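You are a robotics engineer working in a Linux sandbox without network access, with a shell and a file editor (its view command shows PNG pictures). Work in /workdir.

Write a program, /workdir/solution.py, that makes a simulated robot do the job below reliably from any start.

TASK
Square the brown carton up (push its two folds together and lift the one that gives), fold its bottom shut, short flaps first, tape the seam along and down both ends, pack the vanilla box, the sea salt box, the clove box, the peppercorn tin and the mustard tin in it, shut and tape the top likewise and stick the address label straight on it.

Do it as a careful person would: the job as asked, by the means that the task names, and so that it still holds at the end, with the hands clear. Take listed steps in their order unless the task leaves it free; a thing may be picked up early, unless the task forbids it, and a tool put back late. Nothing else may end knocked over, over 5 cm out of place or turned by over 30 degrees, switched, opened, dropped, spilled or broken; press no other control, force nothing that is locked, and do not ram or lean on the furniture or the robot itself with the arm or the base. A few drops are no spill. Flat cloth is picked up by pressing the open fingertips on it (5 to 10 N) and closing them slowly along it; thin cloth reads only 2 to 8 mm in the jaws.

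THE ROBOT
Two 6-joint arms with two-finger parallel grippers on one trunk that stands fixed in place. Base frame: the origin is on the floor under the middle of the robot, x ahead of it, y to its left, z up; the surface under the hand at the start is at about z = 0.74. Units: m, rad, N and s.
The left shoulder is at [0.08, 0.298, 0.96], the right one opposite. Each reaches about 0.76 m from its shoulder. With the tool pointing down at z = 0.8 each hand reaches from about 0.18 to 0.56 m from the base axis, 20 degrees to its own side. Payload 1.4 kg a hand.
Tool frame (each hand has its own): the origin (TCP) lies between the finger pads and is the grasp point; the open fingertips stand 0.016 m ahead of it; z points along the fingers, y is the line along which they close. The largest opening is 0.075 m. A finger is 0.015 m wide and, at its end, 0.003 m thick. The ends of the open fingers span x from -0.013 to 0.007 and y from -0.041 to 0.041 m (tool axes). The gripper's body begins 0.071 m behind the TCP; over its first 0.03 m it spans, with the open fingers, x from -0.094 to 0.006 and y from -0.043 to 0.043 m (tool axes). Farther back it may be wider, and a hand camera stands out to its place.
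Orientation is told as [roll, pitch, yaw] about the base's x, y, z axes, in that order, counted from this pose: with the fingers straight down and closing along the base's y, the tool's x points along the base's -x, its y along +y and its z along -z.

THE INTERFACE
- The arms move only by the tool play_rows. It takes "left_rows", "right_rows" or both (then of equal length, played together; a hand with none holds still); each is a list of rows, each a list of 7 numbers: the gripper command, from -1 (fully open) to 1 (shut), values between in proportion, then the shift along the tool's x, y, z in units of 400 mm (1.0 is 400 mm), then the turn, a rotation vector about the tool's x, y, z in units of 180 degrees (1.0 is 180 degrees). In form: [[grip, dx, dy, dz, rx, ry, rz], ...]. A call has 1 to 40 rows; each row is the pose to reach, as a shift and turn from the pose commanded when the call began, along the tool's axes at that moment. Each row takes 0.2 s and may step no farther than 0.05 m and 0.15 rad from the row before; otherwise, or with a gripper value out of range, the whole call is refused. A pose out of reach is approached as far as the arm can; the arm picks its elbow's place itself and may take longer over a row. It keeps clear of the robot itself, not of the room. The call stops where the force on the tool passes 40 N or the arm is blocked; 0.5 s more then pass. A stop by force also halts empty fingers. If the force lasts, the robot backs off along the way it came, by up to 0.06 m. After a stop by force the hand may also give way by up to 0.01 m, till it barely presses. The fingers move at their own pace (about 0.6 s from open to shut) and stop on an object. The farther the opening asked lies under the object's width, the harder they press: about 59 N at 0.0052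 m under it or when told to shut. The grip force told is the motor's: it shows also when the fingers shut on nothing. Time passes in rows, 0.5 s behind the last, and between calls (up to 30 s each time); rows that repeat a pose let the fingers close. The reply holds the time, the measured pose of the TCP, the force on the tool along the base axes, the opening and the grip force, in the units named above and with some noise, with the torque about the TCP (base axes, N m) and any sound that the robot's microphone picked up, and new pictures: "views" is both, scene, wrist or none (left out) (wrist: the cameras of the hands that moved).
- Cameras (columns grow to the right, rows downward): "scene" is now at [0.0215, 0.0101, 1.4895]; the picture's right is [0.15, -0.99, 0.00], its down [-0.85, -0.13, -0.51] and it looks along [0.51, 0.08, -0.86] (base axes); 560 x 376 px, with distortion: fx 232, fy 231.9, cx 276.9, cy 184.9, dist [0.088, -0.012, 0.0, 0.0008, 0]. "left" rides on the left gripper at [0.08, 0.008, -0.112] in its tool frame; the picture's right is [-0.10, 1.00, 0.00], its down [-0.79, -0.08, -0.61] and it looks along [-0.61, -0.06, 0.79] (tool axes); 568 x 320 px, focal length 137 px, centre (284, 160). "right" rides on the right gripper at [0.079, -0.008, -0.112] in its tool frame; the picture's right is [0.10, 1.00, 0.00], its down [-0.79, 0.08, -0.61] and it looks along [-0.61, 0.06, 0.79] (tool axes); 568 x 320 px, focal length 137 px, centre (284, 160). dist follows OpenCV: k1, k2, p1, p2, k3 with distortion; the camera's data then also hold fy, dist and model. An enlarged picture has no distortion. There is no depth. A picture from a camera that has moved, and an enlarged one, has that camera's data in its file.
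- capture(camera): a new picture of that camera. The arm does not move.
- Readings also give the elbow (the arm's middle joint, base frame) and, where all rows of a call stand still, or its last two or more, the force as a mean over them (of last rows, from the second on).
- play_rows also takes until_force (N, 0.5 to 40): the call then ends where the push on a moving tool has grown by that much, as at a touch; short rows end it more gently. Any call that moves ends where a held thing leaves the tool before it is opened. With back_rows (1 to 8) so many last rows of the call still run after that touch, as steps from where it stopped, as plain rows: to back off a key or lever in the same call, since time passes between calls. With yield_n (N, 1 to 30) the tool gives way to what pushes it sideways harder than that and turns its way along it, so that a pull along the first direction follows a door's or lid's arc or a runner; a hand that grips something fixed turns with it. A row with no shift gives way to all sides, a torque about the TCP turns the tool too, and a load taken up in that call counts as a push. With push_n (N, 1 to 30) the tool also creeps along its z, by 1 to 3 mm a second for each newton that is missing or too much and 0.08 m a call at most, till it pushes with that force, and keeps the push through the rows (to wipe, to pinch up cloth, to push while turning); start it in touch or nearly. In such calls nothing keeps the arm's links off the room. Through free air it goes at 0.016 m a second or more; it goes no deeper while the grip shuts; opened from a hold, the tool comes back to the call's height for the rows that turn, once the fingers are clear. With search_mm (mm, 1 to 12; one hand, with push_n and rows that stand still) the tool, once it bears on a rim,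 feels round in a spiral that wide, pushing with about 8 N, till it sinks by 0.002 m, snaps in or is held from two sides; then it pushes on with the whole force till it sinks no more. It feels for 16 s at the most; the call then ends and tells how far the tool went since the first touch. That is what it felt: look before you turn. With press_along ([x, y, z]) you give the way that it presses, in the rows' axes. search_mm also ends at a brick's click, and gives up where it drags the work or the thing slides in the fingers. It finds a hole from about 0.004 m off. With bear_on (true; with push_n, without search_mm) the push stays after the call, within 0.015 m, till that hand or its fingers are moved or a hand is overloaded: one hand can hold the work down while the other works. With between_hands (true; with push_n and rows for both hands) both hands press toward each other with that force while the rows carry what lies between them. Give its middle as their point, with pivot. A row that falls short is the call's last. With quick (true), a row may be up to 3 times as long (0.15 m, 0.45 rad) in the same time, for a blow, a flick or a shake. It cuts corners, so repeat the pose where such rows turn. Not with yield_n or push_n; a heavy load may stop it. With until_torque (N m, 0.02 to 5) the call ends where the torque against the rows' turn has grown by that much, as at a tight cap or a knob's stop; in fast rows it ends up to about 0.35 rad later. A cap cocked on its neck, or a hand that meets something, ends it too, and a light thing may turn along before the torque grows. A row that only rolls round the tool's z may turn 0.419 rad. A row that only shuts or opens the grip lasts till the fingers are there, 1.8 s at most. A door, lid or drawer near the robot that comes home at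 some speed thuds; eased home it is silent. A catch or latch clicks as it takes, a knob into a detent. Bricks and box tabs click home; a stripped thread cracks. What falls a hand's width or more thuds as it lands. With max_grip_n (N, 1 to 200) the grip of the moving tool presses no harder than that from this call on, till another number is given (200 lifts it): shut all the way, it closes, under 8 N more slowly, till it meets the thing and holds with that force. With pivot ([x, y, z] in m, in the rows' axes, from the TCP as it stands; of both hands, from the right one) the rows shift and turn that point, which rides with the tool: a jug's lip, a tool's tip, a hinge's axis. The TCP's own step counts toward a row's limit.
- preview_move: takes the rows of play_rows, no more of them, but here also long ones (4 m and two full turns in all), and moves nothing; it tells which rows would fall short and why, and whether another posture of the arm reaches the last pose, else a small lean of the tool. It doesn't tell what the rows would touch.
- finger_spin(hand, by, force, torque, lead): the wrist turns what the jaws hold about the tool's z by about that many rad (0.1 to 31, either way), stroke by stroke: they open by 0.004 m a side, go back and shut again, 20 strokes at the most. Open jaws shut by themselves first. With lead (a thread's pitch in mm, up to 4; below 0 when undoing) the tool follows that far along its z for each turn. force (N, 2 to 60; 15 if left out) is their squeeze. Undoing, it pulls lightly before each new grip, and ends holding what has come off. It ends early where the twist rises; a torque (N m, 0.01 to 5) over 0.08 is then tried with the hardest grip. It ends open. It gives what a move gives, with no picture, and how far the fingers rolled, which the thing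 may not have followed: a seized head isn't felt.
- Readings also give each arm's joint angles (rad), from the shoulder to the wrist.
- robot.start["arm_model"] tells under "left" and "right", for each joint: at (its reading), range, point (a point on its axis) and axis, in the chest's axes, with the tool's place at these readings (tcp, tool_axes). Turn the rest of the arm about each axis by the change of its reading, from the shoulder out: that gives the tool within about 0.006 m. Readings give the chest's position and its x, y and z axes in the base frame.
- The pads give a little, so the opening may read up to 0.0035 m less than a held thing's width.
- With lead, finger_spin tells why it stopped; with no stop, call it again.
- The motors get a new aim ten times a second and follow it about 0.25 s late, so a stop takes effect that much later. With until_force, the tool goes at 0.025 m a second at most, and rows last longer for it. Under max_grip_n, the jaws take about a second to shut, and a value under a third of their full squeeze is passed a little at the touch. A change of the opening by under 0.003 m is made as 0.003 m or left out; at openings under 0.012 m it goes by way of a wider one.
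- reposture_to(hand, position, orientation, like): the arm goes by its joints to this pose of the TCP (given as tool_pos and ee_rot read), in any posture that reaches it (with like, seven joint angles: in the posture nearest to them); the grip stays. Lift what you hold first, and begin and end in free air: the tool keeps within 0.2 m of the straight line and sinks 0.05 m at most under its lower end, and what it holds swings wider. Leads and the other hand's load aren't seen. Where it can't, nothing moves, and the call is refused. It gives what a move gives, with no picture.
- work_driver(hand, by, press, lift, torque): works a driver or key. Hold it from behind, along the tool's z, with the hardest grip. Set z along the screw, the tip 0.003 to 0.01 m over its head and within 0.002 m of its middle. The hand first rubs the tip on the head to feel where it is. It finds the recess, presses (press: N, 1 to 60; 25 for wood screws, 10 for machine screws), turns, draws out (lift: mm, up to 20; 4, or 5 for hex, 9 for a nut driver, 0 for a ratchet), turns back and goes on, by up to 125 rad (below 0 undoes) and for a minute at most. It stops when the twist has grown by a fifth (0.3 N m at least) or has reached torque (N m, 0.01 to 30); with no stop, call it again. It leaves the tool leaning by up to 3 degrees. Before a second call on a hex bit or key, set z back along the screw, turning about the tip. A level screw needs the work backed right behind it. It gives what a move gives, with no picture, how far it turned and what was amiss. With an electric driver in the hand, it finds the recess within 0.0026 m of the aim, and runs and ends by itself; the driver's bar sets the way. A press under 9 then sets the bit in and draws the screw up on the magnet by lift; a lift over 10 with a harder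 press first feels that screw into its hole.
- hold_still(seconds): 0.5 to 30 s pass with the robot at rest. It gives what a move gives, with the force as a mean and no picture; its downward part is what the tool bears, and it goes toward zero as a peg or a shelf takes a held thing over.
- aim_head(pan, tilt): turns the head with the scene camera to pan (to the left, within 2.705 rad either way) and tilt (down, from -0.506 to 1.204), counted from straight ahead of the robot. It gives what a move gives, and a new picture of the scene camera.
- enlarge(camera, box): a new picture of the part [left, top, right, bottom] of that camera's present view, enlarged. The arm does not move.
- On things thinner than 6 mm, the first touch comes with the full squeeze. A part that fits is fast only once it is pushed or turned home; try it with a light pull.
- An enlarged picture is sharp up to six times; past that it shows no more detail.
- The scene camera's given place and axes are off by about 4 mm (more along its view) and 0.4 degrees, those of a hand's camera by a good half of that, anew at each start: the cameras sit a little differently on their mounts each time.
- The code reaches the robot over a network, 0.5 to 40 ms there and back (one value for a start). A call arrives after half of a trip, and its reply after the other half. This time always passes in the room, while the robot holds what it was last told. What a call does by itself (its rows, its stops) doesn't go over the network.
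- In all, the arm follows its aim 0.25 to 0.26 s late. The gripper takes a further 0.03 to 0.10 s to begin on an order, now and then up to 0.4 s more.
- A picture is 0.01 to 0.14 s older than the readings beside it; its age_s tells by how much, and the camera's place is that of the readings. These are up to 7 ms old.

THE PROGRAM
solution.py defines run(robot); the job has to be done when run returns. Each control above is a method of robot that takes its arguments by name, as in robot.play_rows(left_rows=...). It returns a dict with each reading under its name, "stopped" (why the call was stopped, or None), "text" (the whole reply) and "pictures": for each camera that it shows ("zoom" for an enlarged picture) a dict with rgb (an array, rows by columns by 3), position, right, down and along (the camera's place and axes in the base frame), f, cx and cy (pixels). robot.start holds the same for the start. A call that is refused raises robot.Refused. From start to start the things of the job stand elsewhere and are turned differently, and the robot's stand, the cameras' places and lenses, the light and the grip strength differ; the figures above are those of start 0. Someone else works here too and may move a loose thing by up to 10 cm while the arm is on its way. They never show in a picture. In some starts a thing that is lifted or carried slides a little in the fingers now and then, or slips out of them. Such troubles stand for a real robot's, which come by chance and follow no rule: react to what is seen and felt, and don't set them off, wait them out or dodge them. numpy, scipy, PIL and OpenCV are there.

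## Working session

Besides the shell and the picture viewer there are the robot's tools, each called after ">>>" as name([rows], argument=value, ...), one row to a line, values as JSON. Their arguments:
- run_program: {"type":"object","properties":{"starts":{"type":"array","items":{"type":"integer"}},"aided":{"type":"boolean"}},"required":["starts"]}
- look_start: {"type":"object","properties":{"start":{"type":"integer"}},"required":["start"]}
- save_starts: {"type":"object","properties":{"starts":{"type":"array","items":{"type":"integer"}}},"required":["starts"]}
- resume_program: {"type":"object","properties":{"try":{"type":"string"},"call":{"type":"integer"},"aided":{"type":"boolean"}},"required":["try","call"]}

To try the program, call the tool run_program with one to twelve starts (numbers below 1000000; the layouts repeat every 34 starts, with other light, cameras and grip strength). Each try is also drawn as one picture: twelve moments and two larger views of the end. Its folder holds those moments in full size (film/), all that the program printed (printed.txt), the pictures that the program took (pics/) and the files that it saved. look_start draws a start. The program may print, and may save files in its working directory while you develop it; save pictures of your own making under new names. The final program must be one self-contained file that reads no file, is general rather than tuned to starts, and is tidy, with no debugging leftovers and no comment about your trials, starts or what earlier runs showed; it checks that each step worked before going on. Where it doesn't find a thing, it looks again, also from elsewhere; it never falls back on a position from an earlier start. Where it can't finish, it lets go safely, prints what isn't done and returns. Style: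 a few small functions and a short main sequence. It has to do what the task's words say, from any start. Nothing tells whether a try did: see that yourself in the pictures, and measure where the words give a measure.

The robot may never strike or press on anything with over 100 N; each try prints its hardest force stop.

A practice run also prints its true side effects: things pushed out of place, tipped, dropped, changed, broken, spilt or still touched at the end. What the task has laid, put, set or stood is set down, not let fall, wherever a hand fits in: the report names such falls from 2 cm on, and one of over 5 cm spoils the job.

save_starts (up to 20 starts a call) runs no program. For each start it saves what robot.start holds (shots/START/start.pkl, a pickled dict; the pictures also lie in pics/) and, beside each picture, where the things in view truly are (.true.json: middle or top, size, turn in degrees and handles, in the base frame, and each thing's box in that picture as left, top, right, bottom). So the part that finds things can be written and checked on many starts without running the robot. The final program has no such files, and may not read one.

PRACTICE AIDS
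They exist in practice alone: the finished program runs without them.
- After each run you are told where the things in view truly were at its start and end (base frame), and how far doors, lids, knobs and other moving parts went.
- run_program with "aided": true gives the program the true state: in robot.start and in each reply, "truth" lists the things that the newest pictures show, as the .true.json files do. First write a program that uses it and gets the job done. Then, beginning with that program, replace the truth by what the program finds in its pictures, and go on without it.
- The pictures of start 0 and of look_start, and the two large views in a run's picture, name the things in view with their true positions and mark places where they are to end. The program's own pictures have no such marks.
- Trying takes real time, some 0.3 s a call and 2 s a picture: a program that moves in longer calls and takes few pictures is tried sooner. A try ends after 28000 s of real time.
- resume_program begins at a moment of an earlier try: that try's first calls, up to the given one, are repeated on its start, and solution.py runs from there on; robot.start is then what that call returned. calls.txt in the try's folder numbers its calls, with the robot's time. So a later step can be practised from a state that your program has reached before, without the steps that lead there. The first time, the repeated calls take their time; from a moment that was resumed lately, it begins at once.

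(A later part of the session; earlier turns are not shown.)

```bash
cd /workdir && ls && wc -l src/*.py && cat dry.py && cat all.sh mk.sh
```

```text
__pycache__
all.sh
cal_fit.pkl
cal_sets.pkl
dry.py
e1.py
e2.py
e3.py
e4.py
ed.py
kin.py
lay.py
layouts.pkl
lib0.py
lib1.py
maps.py
mk.sh
mklay.py
mont.py
mv.sh
old
pics
rect.py
rep.py
runs
s1.py
shots
solution.py
src
start0
t.py
t0.py
t1.py
t2.py
t3.py
t4.py
t5.py
t6.py
tab.py
tape.sh
top.sh
vis.py
vis0.py
   300 src/a_motion.py
   144 src/b_space.py
   230 src/c_sight.py
   149 src/d_things.py
   154 src/e_bench.py
    88 src/f_survey.py
   194 src/g_items.py
   248 src/h_carton.py
   157 src/i_flaps.py
   189 src/j_tape.py
   115 src/k_label.py
   102 src/l_main.py
   153 src/z_dev.py
  2223 total
from vis import *
import vis, collections; _print=vis._print
G=vars(vis); LAY=pickle.load(open('layouts.pkl','rb')); STACK=[]; FRAMES=[]
class Dry(Bench):
    def play(b, frames, **k):
        if not frames: return
        Q={h:np.array([f[h][2] if h in f else h.goal for f in frames]) for h in b.hands}; name='/'.join(STACK[-1:]); b.robot.t+=.2*len(frames)+.5; b.robot.n+=1
        free=sys._getframe(2).f_code.co_name=='travel'; S={}
        for h in b.hands:
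            op=frames[-1][h][4] if h in frames[-1] else h.opening; op=max(op,h.width if h in b.held else 0); S[h]=arm_spheres(h,Q[h],op)
            if h not in frames[0]: continue
            note=lambda k,v:b.worst.__setitem__((name,h.side[0],k),min(v,b.worst.get((name,h.side[0],k),9)))
            note('trunk',gaps(h,Q[h],op,TRUNK).min()-.002)
            mine=b.held.get(h); 
            for t in b.things(*b.packed):
                if t is b.gun and (name in('take_gun','lay_gun') and h is b.right or b.right in b.held and not isinstance(b.held[b.right],Grip)): continue
                if isinstance(mine,Grip) and mine.thing is t or name in('pick','lay') and t is DEV.get('thing'): continue
                if t is b.carton and not free and name not in('pick','lay','take_gun','lay_gun','take_label'): continue
                note(t.name[:5]+'*'*free,gaps(h,Q[h],op,t.boxes()).min()-(.008 if free else .004))
            note('joint',np.minimum(np.array([f[h][0] for f in frames])-LOW,HIGH-np.array([f[h][0] for f in frames])).min()/10-.0006)
            note('table',gaps(h,Q[h],op,b.boxes()[:1]).min()+.004)
        (c1,r1),(c2,r2)=S.values(); k=(name,'b','arms'); b.worst[k]=min(b.worst.get(k,9),(np.linalg.norm(c1[::2,:,None]-c2[::2,None],axis=-1)-r1[:,None]-r2+.03*((np.arange(len(r2))>=len(r2)-8-len(b.right.load))&(np.arange(len(r2))<len(r2)-8))).min()-.04)
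        FRAMES.append((name,{h.side:Q[h] for h in b.hands},freeze(b)))
        for h in frames[0]:
            h.command,h.heading,h.goal,h.push,h.opening=frames[-1][h]; h.q=h.goal; h.width=h.opening
            if h.opening==0:
                if h in b.held: h.width=b.held[h].width if isinstance(b.held[h],Grip) else .021
                elif name=='pick': h.width=DEV['grip'].width
                elif name=='take_gun': h.width=.021
        b.heard+='heard: rip snap\n'
    def settle(b,*hands): b.robot.t+=.9
    def wait(b,s): b.robot.t+=s
    def sight(b,h,t): return True
    def seek(b,*a): pass
    def glance(b,h): pass
    def alone(b,v,t): pass
    def see_carton(b,*a,**k):
        b.park()
        if STACK[-1]=='fold_long_flaps' and 'doubts' in k: b.carton.high[[0,2]]=54
        return b.carton
def watch(name):
    f=G[name]
    def g(b,*a,**k):
        STACK.append(name); t=time.time()
        if name in('pick','lay'): DEV['grip']=a[0]; DEV['thing']=a[0].thing
        if name in('shift','slide','spin'): b.count[name]+=1
        try: return f(b,*a,**k)
        finally: STACK.pop(); b.cpu[name]+=time.time()-t
    g.__name__=name; G[name]=g
def _say(*a):
    e=sys.exc_info()[1]; tb=traceback.extract_tb(e.__traceback__) if e else []
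    _print('   ',*a,[('%s:%d'%(f.name,f.lineno)) for f in tb if f.name not in('g','insist')][-4:])
    if os.environ.get('ONCE'): raise SystemExit
G['print']=_say
G['keep']=lambda *a:None; G['log']=lambda *a,loud=False: loud and _print('   ',STACK,*a); G['in_fingers']=lambda b,g:g; G['survey']=lambda b:b.park(wide=True)
def _cal(b,c): pass
G['find_label']=lambda v,e,a,s:(e,a); G['label_in_scene']=lambda b,e,a,s:(e,a)
G['calibrate']=_cal
for n in TRACED:
    if n in G: watch(n)
STEPS[:]=[(n,G[f.__name__]) for n,f in STEPS]
def make(i):
    r=Null(); r.start=pickle.load(open('shots/%d/start.pkl'%i,'rb')); b=DEV['b']=Dry(r); d=LAY[i]; b.low,b.high,b.carton.place=d['low'],d['high'],d['carton']
    for t,p in zip((b.leaflet,b.gun,b.label,*b.items),d['places']): t.place=p
    b.worst={}; b.count=collections.Counter(); b.cpu=collections.Counter(); FRAMES.clear(); return b
def go(i,steps=None):
    b=make(i); t=time.time()
    try:
        for n,f in STEPS[:steps]: f(b)
        end='ok'
    except Failed as e: end='FAILED %s: %s'%(n,e)
    print(i,end,'t%.0f cpu%.0f'%(b.robot.t,time.time()-t),'site',b.site[:2],b.slant,b.gun_rest,*['%s%d'%x for x in b.count.items()],'|',*['%s:%s:%s%.0f'%(*k,v*1e3) for k,v in b.worst.items() if v<-.0005],flush=True); return b
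if __name__=='__main__':
    for i in (sys.argv[2:] or sorted(LAY)): go(int(i),int(sys.argv[1]))
#!/bin/bash
# ./all.sh steps [layouts]
S=$1; shift; L=${@:-$(python -c "import pickle;print(*sorted(pickle.load(open('/workdir/layouts.pkl','rb'))))")}
echo $L | tr ' ' '\n' | ONCE=1 xargs -P2 -I{} sh -c "python dry.py $S {} 2>&1 | tail -3 | tr '\n' ' ' | sed 's/^ */{}: /' > /tmp/dry_{}.txt; echo >> /tmp/dry_{}.txt"
for i in $L; do cat /tmp/dry_$i.txt; done
#!/bin/bash
# ./mk.sh            final file
# ./mk.sh dev 'code' with dev wrapper and extra code
cd /workdir/src; cat [a-l]_*.py > ../solution.py
if [ "$1" = dev ]; then cat z_dev.py >> ../solution.py; echo "$2" >> ../solution.py; fi
python -c "import ast;ast.parse(open('/workdir/solution.py').read())"
```

```bash
cd /workdir && cat src/a_motion.py src/b_space.py
```

```text
import copy
import itertools
import re

import cv2
import numpy as np
from scipy import ndimage
from scipy.spatial.transform import Rotation

X, Y, Z = np.eye(3)
DEG = np.pi / 180
DOWN = np.diag([-1.0, 1.0, -1.0])
OPEN, SHUT = 0.075, 0.0
TABLE = 0.74


class Failed(Exception):
    """A step that could not be done."""


class Lost(Failed):
    """A thing that is nowhere to be seen."""


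class Stopped(Failed):
    """A move that the robot broke off."""


# ---------------------------------------------------------------- geometry

def vec(*values):
    return np.array(values, float)


def unit(v):
    return v / np.linalg.norm(v, axis=-1, keepdims=True)


def turn(axis, angle):
    """Rotation matrices about a unit axis, by angles in radians."""
    k = np.cross(np.eye(3), axis)
    angle = np.asarray(angle, float)[..., None, None]
    return np.eye(3) + np.sin(angle) * k + (1 - np.cos(angle)) * (k @ k)


def rx(degrees):
    return turn(X, np.multiply(degrees, DEG))


def ry(degrees):
    return turn(Y, np.multiply(degrees, DEG))


def rz(degrees):
    return turn(Z, np.multiply(degrees, DEG))


def rotvec(R):
    return Rotation.from_matrix(R).as_rotvec()


def apply(R, v):
    return (R @ np.asarray(v, float)[..., None])[..., 0]


def grid(*axes):
    """All combinations of some values, one to a row."""
    return np.stack(np.meshgrid(*axes, indexing='ij'), -1).reshape(-1, len(axes)).astype(float)


def attitude(yaw, lean, roll=0):
    """Tool axes with the fingers leaning from straight down toward yaw, and rolled about themselves."""
    return rz(yaw) @ ry(np.negative(lean)) @ DOWN @ rz(roll)


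def wrap(degrees, period=360):
    return (degrees + period / 2) % period - period / 2


# ---------------------------------------------------------------- arms

LINKS = np.array([[0.02, 0, 0], [0, 0, 0.264], [-0.06, 0, 0.245], [0, 0, 0.074], [0, 0, 0], [0.044, 0, 0.1663]])
AXES = (Z, Y, Y, Y, X, Z)
LOW = vec(-2.0, -1.53, 0.4, -1.535, -1.535, -2.059)
HIGH = vec(2.0, 2.05, 3.05, 1.535, 1.535, 2.059)
STIFFNESS = vec(80, 80, 80, 10, 10, 10)
STICTION = vec(0.008, 0.012, 0.006, 0.006, 0.005, 0.005)


def forward(base, q):
    """Tool place and axes, and the joints' places and axes, for joint angles q (..., 6)."""
    p, R, places, axes = np.broadcast_to(base, q.shape[:-1] + (3,)), np.eye(3), [], []
    for i, (axis, link) in enumerate(zip(AXES, LINKS)):
        R = R @ turn(axis, q[..., i])
        places.append(p)
        axes.append(R @ axis)
        p = p + R @ link
    return p, R, np.stack(places, -2), np.stack(axes, -2)


def inverse(base, p, R, offset=0.0):
    """Joint angles for tool poses, and how far (rad) they stay inside their limits."""
    wrist = p - R @ LINKS[5] - base
    q1 = np.arctan2(wrist[..., 1], wrist[..., 0])
    M = turn(Z, -q1) @ R
    pitch = np.arctan2(M[..., 0, 2], M[..., 2, 2])
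    r = np.hypot(wrist[..., 0], wrist[..., 1]) - LINKS[0, 0] - LINKS[3, 2] * np.sin(pitch)
    z = wrist[..., 2] - LINKS[3, 2] * np.cos(pitch)
    upper, fore = np.linalg.norm(LINKS[1:3], axis=1)
    cosine = (r * r + z * z - upper ** 2 - fore ** 2) / (2 * upper * fore)
    elbow = np.arccos(np.clip(cosine, -1, 1))
    q2 = np.arctan2(r, z) - np.arctan2(fore * np.sin(elbow), upper + fore * np.cos(elbow))
    q3 = elbow - np.arctan2(LINKS[2, 0], LINKS[2, 2])
    q4 = wrap(pitch - q2 - q3, 2 * np.pi)
    q5 = np.arcsin(np.clip(-M[..., 1, 2], -1, 1))
    q = np.stack([q1, q2, q3, q4, q5, np.arctan2(M[..., 1, 0], M[..., 1, 1])], -1)
    return q, np.minimum(np.minimum(q - offset - LOW, HIGH - q + offset).min(-1), 3 * (1 - cosine) - 0.04)


class Hand:
    """One arm: where it is, where it is meant to be, and the command that makes up for its softness."""

    def __init__(self, side, reading):
        self.side, self.sign = side, 1 if side == 'left' else -1
        self.base = self.seat = vec(0.06, 0.3 * self.sign, 0.96)
        self.offset = np.zeros(6)
        self.tip, self.push, self.opening = np.zeros(3), np.zeros(3), OPEN
        self.mass, self.centre, self.load = 0.0, np.zeros(3), np.zeros((0, 4))
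        self.bias, self.heading = np.zeros(6), np.zeros(6)
        self.read(reading)
        self.goal = self.command = self.q

    def read(self, reading):
        R = Rotation.from_euler('xyz', reading[self.side + '_ee_rot']).as_matrix() @ DOWN
        self.q = inverse(self.seat, np.array(reading[self.side + '_tool_pos']), R)[0] + self.offset
        self.width = reading[self.side + '_width']

    def correct(self, shift, offset):
        """Take into account how far the arm's base and joints truly lie from their readings."""
        self.q, self.goal, self.command = (q + offset - self.offset for q in (self.q, self.goal, self.command))
        self.base, self.offset = self.seat + shift, offset

    def told(self, q):
        """The tool's pose as the robot reads it."""
        return forward(self.seat, q - self.offset)[:2]

    def pose(self, q=None):
        """Place of the working point (tip), and the tool's axes."""
        p, R = forward(self.base, self.q if q is None else q)[:2]
        return p + R @ self.tip, R

    def solve(self, p, R):
        return inverse(self.base, p - R @ self.tip, R, self.offset)

    def give(self, q, point, force):
        """How far a force at a point of the tool bends the joints."""
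        p, R, places, axes = forward(self.base, q)
        return apply(np.cross(axes, (p + R @ point)[..., None, :] - places), force) / STIFFNESS

    def aim(self, q, push, heading):
        """The command under which the arm rests at q and pushes with that force."""
        lead = self.give(q, self.centre, 9.81 * self.mass * Z) + self.give(q, self.tip, push)
        return np.clip(q + lead + self.bias + 0.7 * STICTION * heading, LOW + self.offset + 0.005, HIGH + self.offset - 0.005)

    def lag(self):
        """How far the tip is from where it is meant to be."""
        return np.linalg.norm(self.pose(self.goal)[0] - self.pose()[0])


def way(p=None, R=None, **more):
    """A waypoint: tip place p and axes R, or joint angles q; opening, push (N) and rows are optional."""
    return dict(p=p, R=R, **more)


class Body:
    """Moves the two hands through waypoints."""

    def __init__(self, robot):
        self.robot, self.heard = robot, ''
        self.left, self.right = self.hands = Hand('left', robot.start), Hand('right', robot.start)

    def note(self, reply):
        for hand in self.hands:
            hand.read(reply)
        self.heard += reply['text'] + '\n'
        return reply

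    def sounds(self):
        return ' '.join(line for line in self.heard.splitlines() if line.startswith('heard'))

    def wait(self, seconds):
        for passed in range(0, seconds, 30):
            self.note(self.robot.hold_still(seconds=min(30, seconds - passed)))

    def steps(self, hand, start, point, count):
        """Joint angles, pushes and openings on the way from one state to a waypoint."""
        q0, push0, opening = start
        t = np.arange(1, count + 1)[:, None] / count
        if 'q' in point:
            q = q0 + t * (point['q'] - q0)
        else:
            (p0, R0), (p1, R1) = hand.pose(q0), self.end(hand, q0, point)
            q, margin = hand.solve(p0 + t * (p1 - p0), Rotation.from_rotvec(t * rotvec(R1 @ R0.T)).as_matrix() @ R0)
            if margin.min() < -0.02:
                raise Failed('the %s hand cannot reach %s' % (hand.side, p1.round(3)))
        pushes = push0 + t * (np.asarray(point.get('push', push0)) - push0)
        return [(a, b, point.get('opening', opening)) for a, b in zip(q, pushes)]

    @staticmethod
    def end(hand, q0, point):
        p, R = hand.pose(point.get('q', q0))
        return (p if point['p'] is None else np.asarray(point['p'], float)), (R if point['R'] is None else point['R'])

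    def rows_needed(self, hand, start, point, speed):
        (p0, R0), (p1, R1) = hand.pose(start[0]), self.end(hand, start[0], point)
        swing = np.abs(point['q'] - start[0]).max() if 'q' in point else 0
        angle = max(swing, np.linalg.norm(rotvec(R1 @ R0.T)))
        change = np.linalg.norm(point.get('push', start[1]) - start[1])
        rows = max(np.linalg.norm(p1 - p0) / (0.2 * speed), angle / min(0.12, 0.05 + speed), change / 3)
        return max(int(np.ceil(rows - 1e-6)), point.get('rows', 1))

    def move(self, routes, speed=0.2, **options):
        """Take each hand through its waypoints, in step with the other."""
        routes = {h: r if isinstance(r, list) else [r] for h, r in routes.items()}
        states = {h: [(h.goal, h.push, h.opening)] for h in routes}
        for i in range(max(map(len, routes.values()))):
            points = {h: r[i] if i < len(r) else way() for h, r in routes.items()}
            count = max(self.rows_needed(h, states[h][-1], points[h], speed) for h in routes)
            for h in routes:
                states[h] += self.steps(h, states[h][-1], points[h], count)
        frames = [{h: (h.command, h.heading, *states[h][0]) for h in routes}]
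        for i in range(1, len(next(iter(states.values())))):
            frame = {}
            for h in routes:
                q, push, opening = states[h][i]
                heading = np.clip(frames[-1][h][1] + (q - states[h][i - 1][0]) / 0.006, -1, 1)
                frame[h] = (h.aim(q, push, heading), heading, q, push, opening)
            frames += self.fill(frames[-1], frame)
        self.play(frames[1:], **options)

    @staticmethod
    def fill(before, after):
        """The frames that lead to the next one within the step limits of a row."""
        count = 1
        for h in after:
            (p0, R0), (p1, R1) = h.told(before[h][0]), h.told(after[h][0])
            count = max(count, int(max(np.linalg.norm(p1 - p0) / 0.046, np.linalg.norm(rotvec(R1 @ R0.T)) / 0.135)) + 1)
        return [{h: (before[h][0] + (after[h][0] - before[h][0]) * k / count, *after[h][1:]) for h in after}
                for k in range(1, count + 1)]

    def send(self, frames, **options):
        """Play as many frames as fit in one call; gives the reply and how many were played."""
        rows = {}
        for h in frames[0]:
            (p0, R0), (p, R) = h.told(h.command), h.told(np.array([f[h][0] for f in frames]))
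            grip = [1 - 2 * min(f[h][4], OPEN) / OPEN for f in frames]
            rows[h.side + '_rows'] = np.column_stack([grip, (p - p0) @ R0 / 0.4, rotvec(R0.T @ R) / np.pi])
        far = np.any([(np.abs(r[:, 1:4]).max(1) > 0.98) | (np.linalg.norm(r[:, 4:], axis=1) > 0.9) for r in rows.values()], 0)
        count = int(np.argmax(far)) if far.any() else len(far)
        reply = self.note(self.robot.play_rows(**{name: r[:count].tolist() for name, r in rows.items()}, **options))
        row = re.search(r'in row (\d+)', reply['stopped'] or '')
        return reply, min(int(row[1]), count) if row else count

    def play(self, frames, stalls=3, **options):
        """Play frames. A stop ends them, unless an arm only stalled near its course: then both take up their loads again and go on."""
        while frames:
            reply, count = self.send(frames[:40], **options)
            for h, state in frames[count - 1].items():
                h.command, h.heading, h.goal, h.push, h.opening = state
            frames, stopped = frames[count:], reply['stopped'] or ''
            halted = [h for h in self.hands if stopped or h.side + ' hand out of reach' in reply['text']]
            stalled = stalls and 'blocked;' in stopped and all(h.lag() < 0.03 + 0.05 * h.mass for h in halted)
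            again = {h: (h.aim(h.q, h.push, h.heading), h.heading, h.q, h.push, h.opening) for h in halted}
            for h in halted:
                h.command, h.goal, h.push = h.q, h.q, np.zeros(3)
            if stalled:
                stalls -= 1
                self.play(self.fill({h: (h.q,) for h in halted}, again), stalls)
                frames = frames and self.fill({h: (h.command,) for h in halted}, frames[0]) + frames[1:]
            elif halted:
                raise Stopped(stopped or 'a hand is out of reach')

    def settle(self, *hands):
        """In free air: learn how far the joints rest off their aim, and go to the aim once more."""
        routes = {}
        for h in hands:
            h.bias = h.bias + h.command - h.aim(h.q, h.push, h.heading)
            routes[h], h.goal = way(q=h.goal, rows=2), h.q
        self.move(routes)

    def track(self, routes, most=6.0, free=np.eye(3), give_up=1.0):
        """Like move, but after each waypoint push harder, by `most` N at the most, toward where a hand lags."""
        extra = {h: np.zeros(3) for h in routes}
        for points in zip(*routes.values()):
            self.move({h: dict(point, push=point['push'] + extra[h]) for h, point in zip(routes, points)}, 0.08)
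            for h in routes:
                if h.lag() > give_up:
                    raise Failed('the %s hand is held up' % h.side)
                extra[h] = extra[h] + 160 * free @ (h.pose(h.goal)[0] - h.pose()[0])
                extra[h] *= min(1, most / (np.linalg.norm(extra[h]) + 1e-9))


# ---------------------------------------------------------------- shapes and clearance

LENGTH, WIDTH, HEIGHT, FLAP, BOARD = 0.21, 0.15, 0.101, 0.075, 0.0035


def block(centre, R, size):
    """A box as one row of numbers: centre, half sizes and axes."""
    return np.concatenate([centre, np.divide(size, 2), np.ravel(R)])


TRUNK = [block(vec(0, 0, 0.7), np.eye(3), (0.355, 0.915, 0.405)), block(vec(-0.005, 0, 1.25), np.eye(3), (0.1, 0.1, 0.7)),
         *(block(vec(0.07, y, 0.94), np.eye(3), (0.13, 0.14, 0.13)) for y in (-0.3, 0.3))]
MOTOR = np.array([[-0.035, 0, 0, 0.032]] + [[*rx(angle) @ vec(-0.059, 0.021, 0), 0.012] for angle in range(0, 360, 45)])


def hand_spheres(opening, sign):
    """Spheres (x, y, z, radius) that outline a hand, in its tool frame."""
    spheres = []
    for z in np.arange(0.014, -0.07, -0.012):
        back = np.interp(z, [-0.071, -0.05, -0.02, 0.016], [-0.094, -0.065, -0.035, -0.013])
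        thick = np.interp(z, [-0.06, -0.004, 0.016], [0.024, 0.006, 0.003])
        for x in np.linspace(back + 0.002, 0.005, int((0.007 - back) / 0.022) + 2):
            for y in {0.002, max(0.002, thick - 0.002)} if x > 0 or x < back + 0.003 else {thick / 2}:
                spheres += [(x, side * (opening / 2 + y), z, 0.002) for side in (1, -1)]
    spheres += [(x, y, -0.082, 0.012) for x in np.linspace(-0.083, -0.005, 5) for y in np.linspace(-0.032, 0.032, 4)]
    spheres += [(-0.044, 0, z, 0.031) for z in (-0.105, -0.125, -0.145)] + [(-0.044, 0, -0.17, 0.038)]
    spheres += [(x, 0.006 * sign, -0.115, 0.009) for x in np.arange(-0.005, 0.07, 0.015)]
    return np.array(spheres + [(0.08, 0.008 * sign, -0.112, 0.018)])


def arm_spheres(hand, q, opening):
    """Centres (..., n, 3) and radii of the spheres that outline the forearm, the wrist with its motor, the hand and its load."""
    p, R, joints, axes = forward(hand.base, q)
    own = np.vstack([hand_spheres(opening, hand.sign), hand.load])
    elbow, wrist, knuckle = joints[..., 2:3, :], joints[..., 3:4, :], joints[..., 4:5, :]
    motor = knuckle + MOTOR[:, :3] @ np.stack([axes[..., 4, :], axes[..., 3, :], np.cross(axes[..., 4, :], axes[..., 3, :])], -2)
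    links = [elbow + np.linspace(0, 1, 7)[:, None] * (wrist - elbow), (wrist + knuckle) / 2, motor]
    centres = np.concatenate(links + [p[..., None, :] + own[:, :3] @ np.swapaxes(R, -1, -2)], -2)
    return centres, np.concatenate([np.full(8, 0.042), MOTOR[:, 3], own[:, 3]])


def distance(points, box):
    """Signed distance of points from a box."""
    d = np.abs((points - box[:3]) @ box[6:].reshape(3, 3)) - box[3:6]
    return np.linalg.norm(np.maximum(d, 0), axis=-1) + np.minimum(d.max(-1), 0)


def gaps(hand, q, opening, boxes, spare=0.0):
    """The gap between the arm and each box; what lies within spare of the tip is left out."""
    centres, radii = arm_spheres(hand, q, opening)
    if spare:
        tip = hand.pose(q)[0][..., None, :]
        reach = np.linalg.norm(centres - tip, axis=-1).reshape(-1, len(radii))[0]
        centres, radii = centres[..., reach > spare, :], radii[reach > spare]
    return np.stack([(distance(centres, box) - radii).min(-1) for box in boxes], -1)


def clearance(hand, q, opening, boxes, spare=0.0):
    """The least gap to the boxes; the trunk's boxes have their margin built in, so its gap counts for more."""
    room = gaps(hand, q, opening, [*TRUNK, *boxes], spare)
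    return np.minimum(3 * room[..., :len(TRUNK)].min(-1) + 0.006, room[..., len(TRUNK):].min(-1))


def rate(hand, places, axes, opening, boxes, spare=0.0):
    """How good some paths (path, step) of the tip are, by their room and reach. Under zero they are too tight."""
    q, margin = hand.solve(places, axes)
    margin = margin.min(-1)
    score, fit = np.full(len(q), -99.0), margin > 0.01
    if fit.any():
        room = clearance(hand, q[fit], opening, boxes, spare).min(-1)
        score[fit] = 100 * np.minimum(room, 0.02) + 200 * np.minimum(room - 0.004, 0) + 6 * np.minimum(margin[fit], 0.25)
    return score


def suited(hand, points, opening, boxes, swings=(0,), leans=(0,), rolls=(0,)):
    """Waypoints with the tool swung, leaned and rolled by as little as leaves it room and reach."""
    g = grid(swings, leans, rolls)
    axes = rz(g[:, :1]) @ np.array([point['R'] for point in points]) @ ry(-g[:, 1:2]) @ rz(g[:, 2:])
    score = rate(hand, np.array([point['p'] for point in points]), axes, opening, boxes, 0.03) - ((g / 20) ** 2).sum(1)
    return [dict(point, R=R) for point, R in zip(points, axes[score.argmax()])]


def beyond(hand, y):
    """An obstacle that keeps a hand to its own side of the table's width at y."""
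    return block(vec(0.45, y - 0.15 * hand.sign, 1.04), np.eye(3), (1, 0.33, 0.6))


def carton_panels(centre, R, shear=90, low=(0, 0, 0, 0), high=(0, 0, 0, 0)):
    """Walls and flaps of the carton. Its axes run along the length, across and up; the walls
    come in the order -y, +x, +y, -x, and the flaps' angles count inward from straight."""
    side = WIDTH * vec(np.cos(shear * DEG), np.sin(shear * DEG), 0)
    corners = np.array([0 * X, LENGTH * X, LENGTH * X + side, side]) - (LENGTH * X + WIDTH * Y) / 2
    panels = []
    for i in range(4):
        a, b = corners[i], corners[(i + 1) % 4]
        run, span = unit(b - a), np.linalg.norm(b - a)
        inward = np.cross(Z, run)
        middle = (a + b) / 2 - inward * BOARD / 2
        panels.append(block(centre + R @ middle, R @ np.column_stack([run, inward, Z]), (span, BOARD, HEIGHT)))
        for up, angle in ((-1, low[i]), (1, high[i])):
            out = up * Z * np.cos(angle * DEG) + inward * np.sin(angle * DEG)
            at = middle + up * Z * (HEIGHT / 2 - BOARD * (i % 2)) + out * FLAP / 2
            panels.append(block(centre + R @ at, R @ np.column_stack([run, np.cross(out, run), out]), (span - 0.006, BOARD, FLAP)))
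    return panels


def route(hand, target, boxes, opening):
    """Joint angles to pass through on a short, free way to the target."""
    def squeeze(path):
        q = np.vstack([np.linspace(a, b, int(np.abs(b - a).max() / 0.05) + 2) for a, b in zip(path, path[1:])])
        rough = (wanted - gaps(hand, q[2::4], opening, boxes)).max(initial=-1)
        return rough if rough > best[0] else (wanted - gaps(hand, q, opening, boxes)).max()

    def backed(q):
        p, R = hand.pose(q)
        shifts = np.array([up * Z - back * R[:, 2] for up in (0, 0.04, 0.08, 0.14) for back in (0, 0.04, 0.09)])
        vias, margin = hand.solve(p + shifts, R)
        return vias[margin > -0.02]

    start = hand.goal
    least = gaps(hand, np.array([start, target]), opening, boxes).min(0)
    wanted = np.minimum(0.025, least - 0.25 * np.abs(least) - 0.002)
    chance, best = np.random.default_rng(0), (0.008, None)
    ends = [(a, b) for a in [start, *backed(start)] for b in [target, *backed(target)]]
    for spread in (0, 0.15, 0.3, 0.5):
        vias = np.mean(ends, 1) + spread * (chance.normal(size=(len(ends), 6)) - vec(0, 1, 0, 0, 0, 0))
        paths = [np.array([start, a, np.clip(via, LOW + 0.05, HIGH - 0.05), b, target]) for (a, b), via in zip(ends, vias)]
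        for path in sorted(paths, key=lambda path: np.linalg.norm(np.diff(path, axis=0), axis=1).sum()):
            if best[0] > 0:
                best = min(best, (squeeze(path), path), key=lambda tried: tried[0])
    if best[1] is None:
        raise Failed('the %s hand finds no free way' % hand.side)
    return [b for a, b in zip(best[1], best[1][1:]) if np.abs(b - a).max() > 1e-4] or [target]


def arm_boxes(hand):
    """A few boxes round an arm, for the other arm to keep away from."""
    p, R, joints, axes = forward(hand.base, hand.goal)
    boxes = [block(p + R @ vec(-0.044, 0, -0.125), R, (0.13, 0.12, 0.19)), block(p + R @ vec(-0.015, 0, -0.015), R, (0.05, hand.opening + 0.03, 0.06)),
             block(p + R @ vec(0.04, 0, -0.112), R, (0.11, 0.04, 0.04)), block(joints[4] - 0.04 * axes[4], R, (0.07, 0.06, 0.06))]
    boxes += [block(s[:3] @ R.T + p, R, 2 * s[3] * np.ones(3)) for s in hand.load]
    return boxes + [block(joints[2] + t * (joints[3] - joints[2]), np.eye(3), (0.1, 0.1, 0.1)) for t in np.linspace(0, 1, 4)]
```

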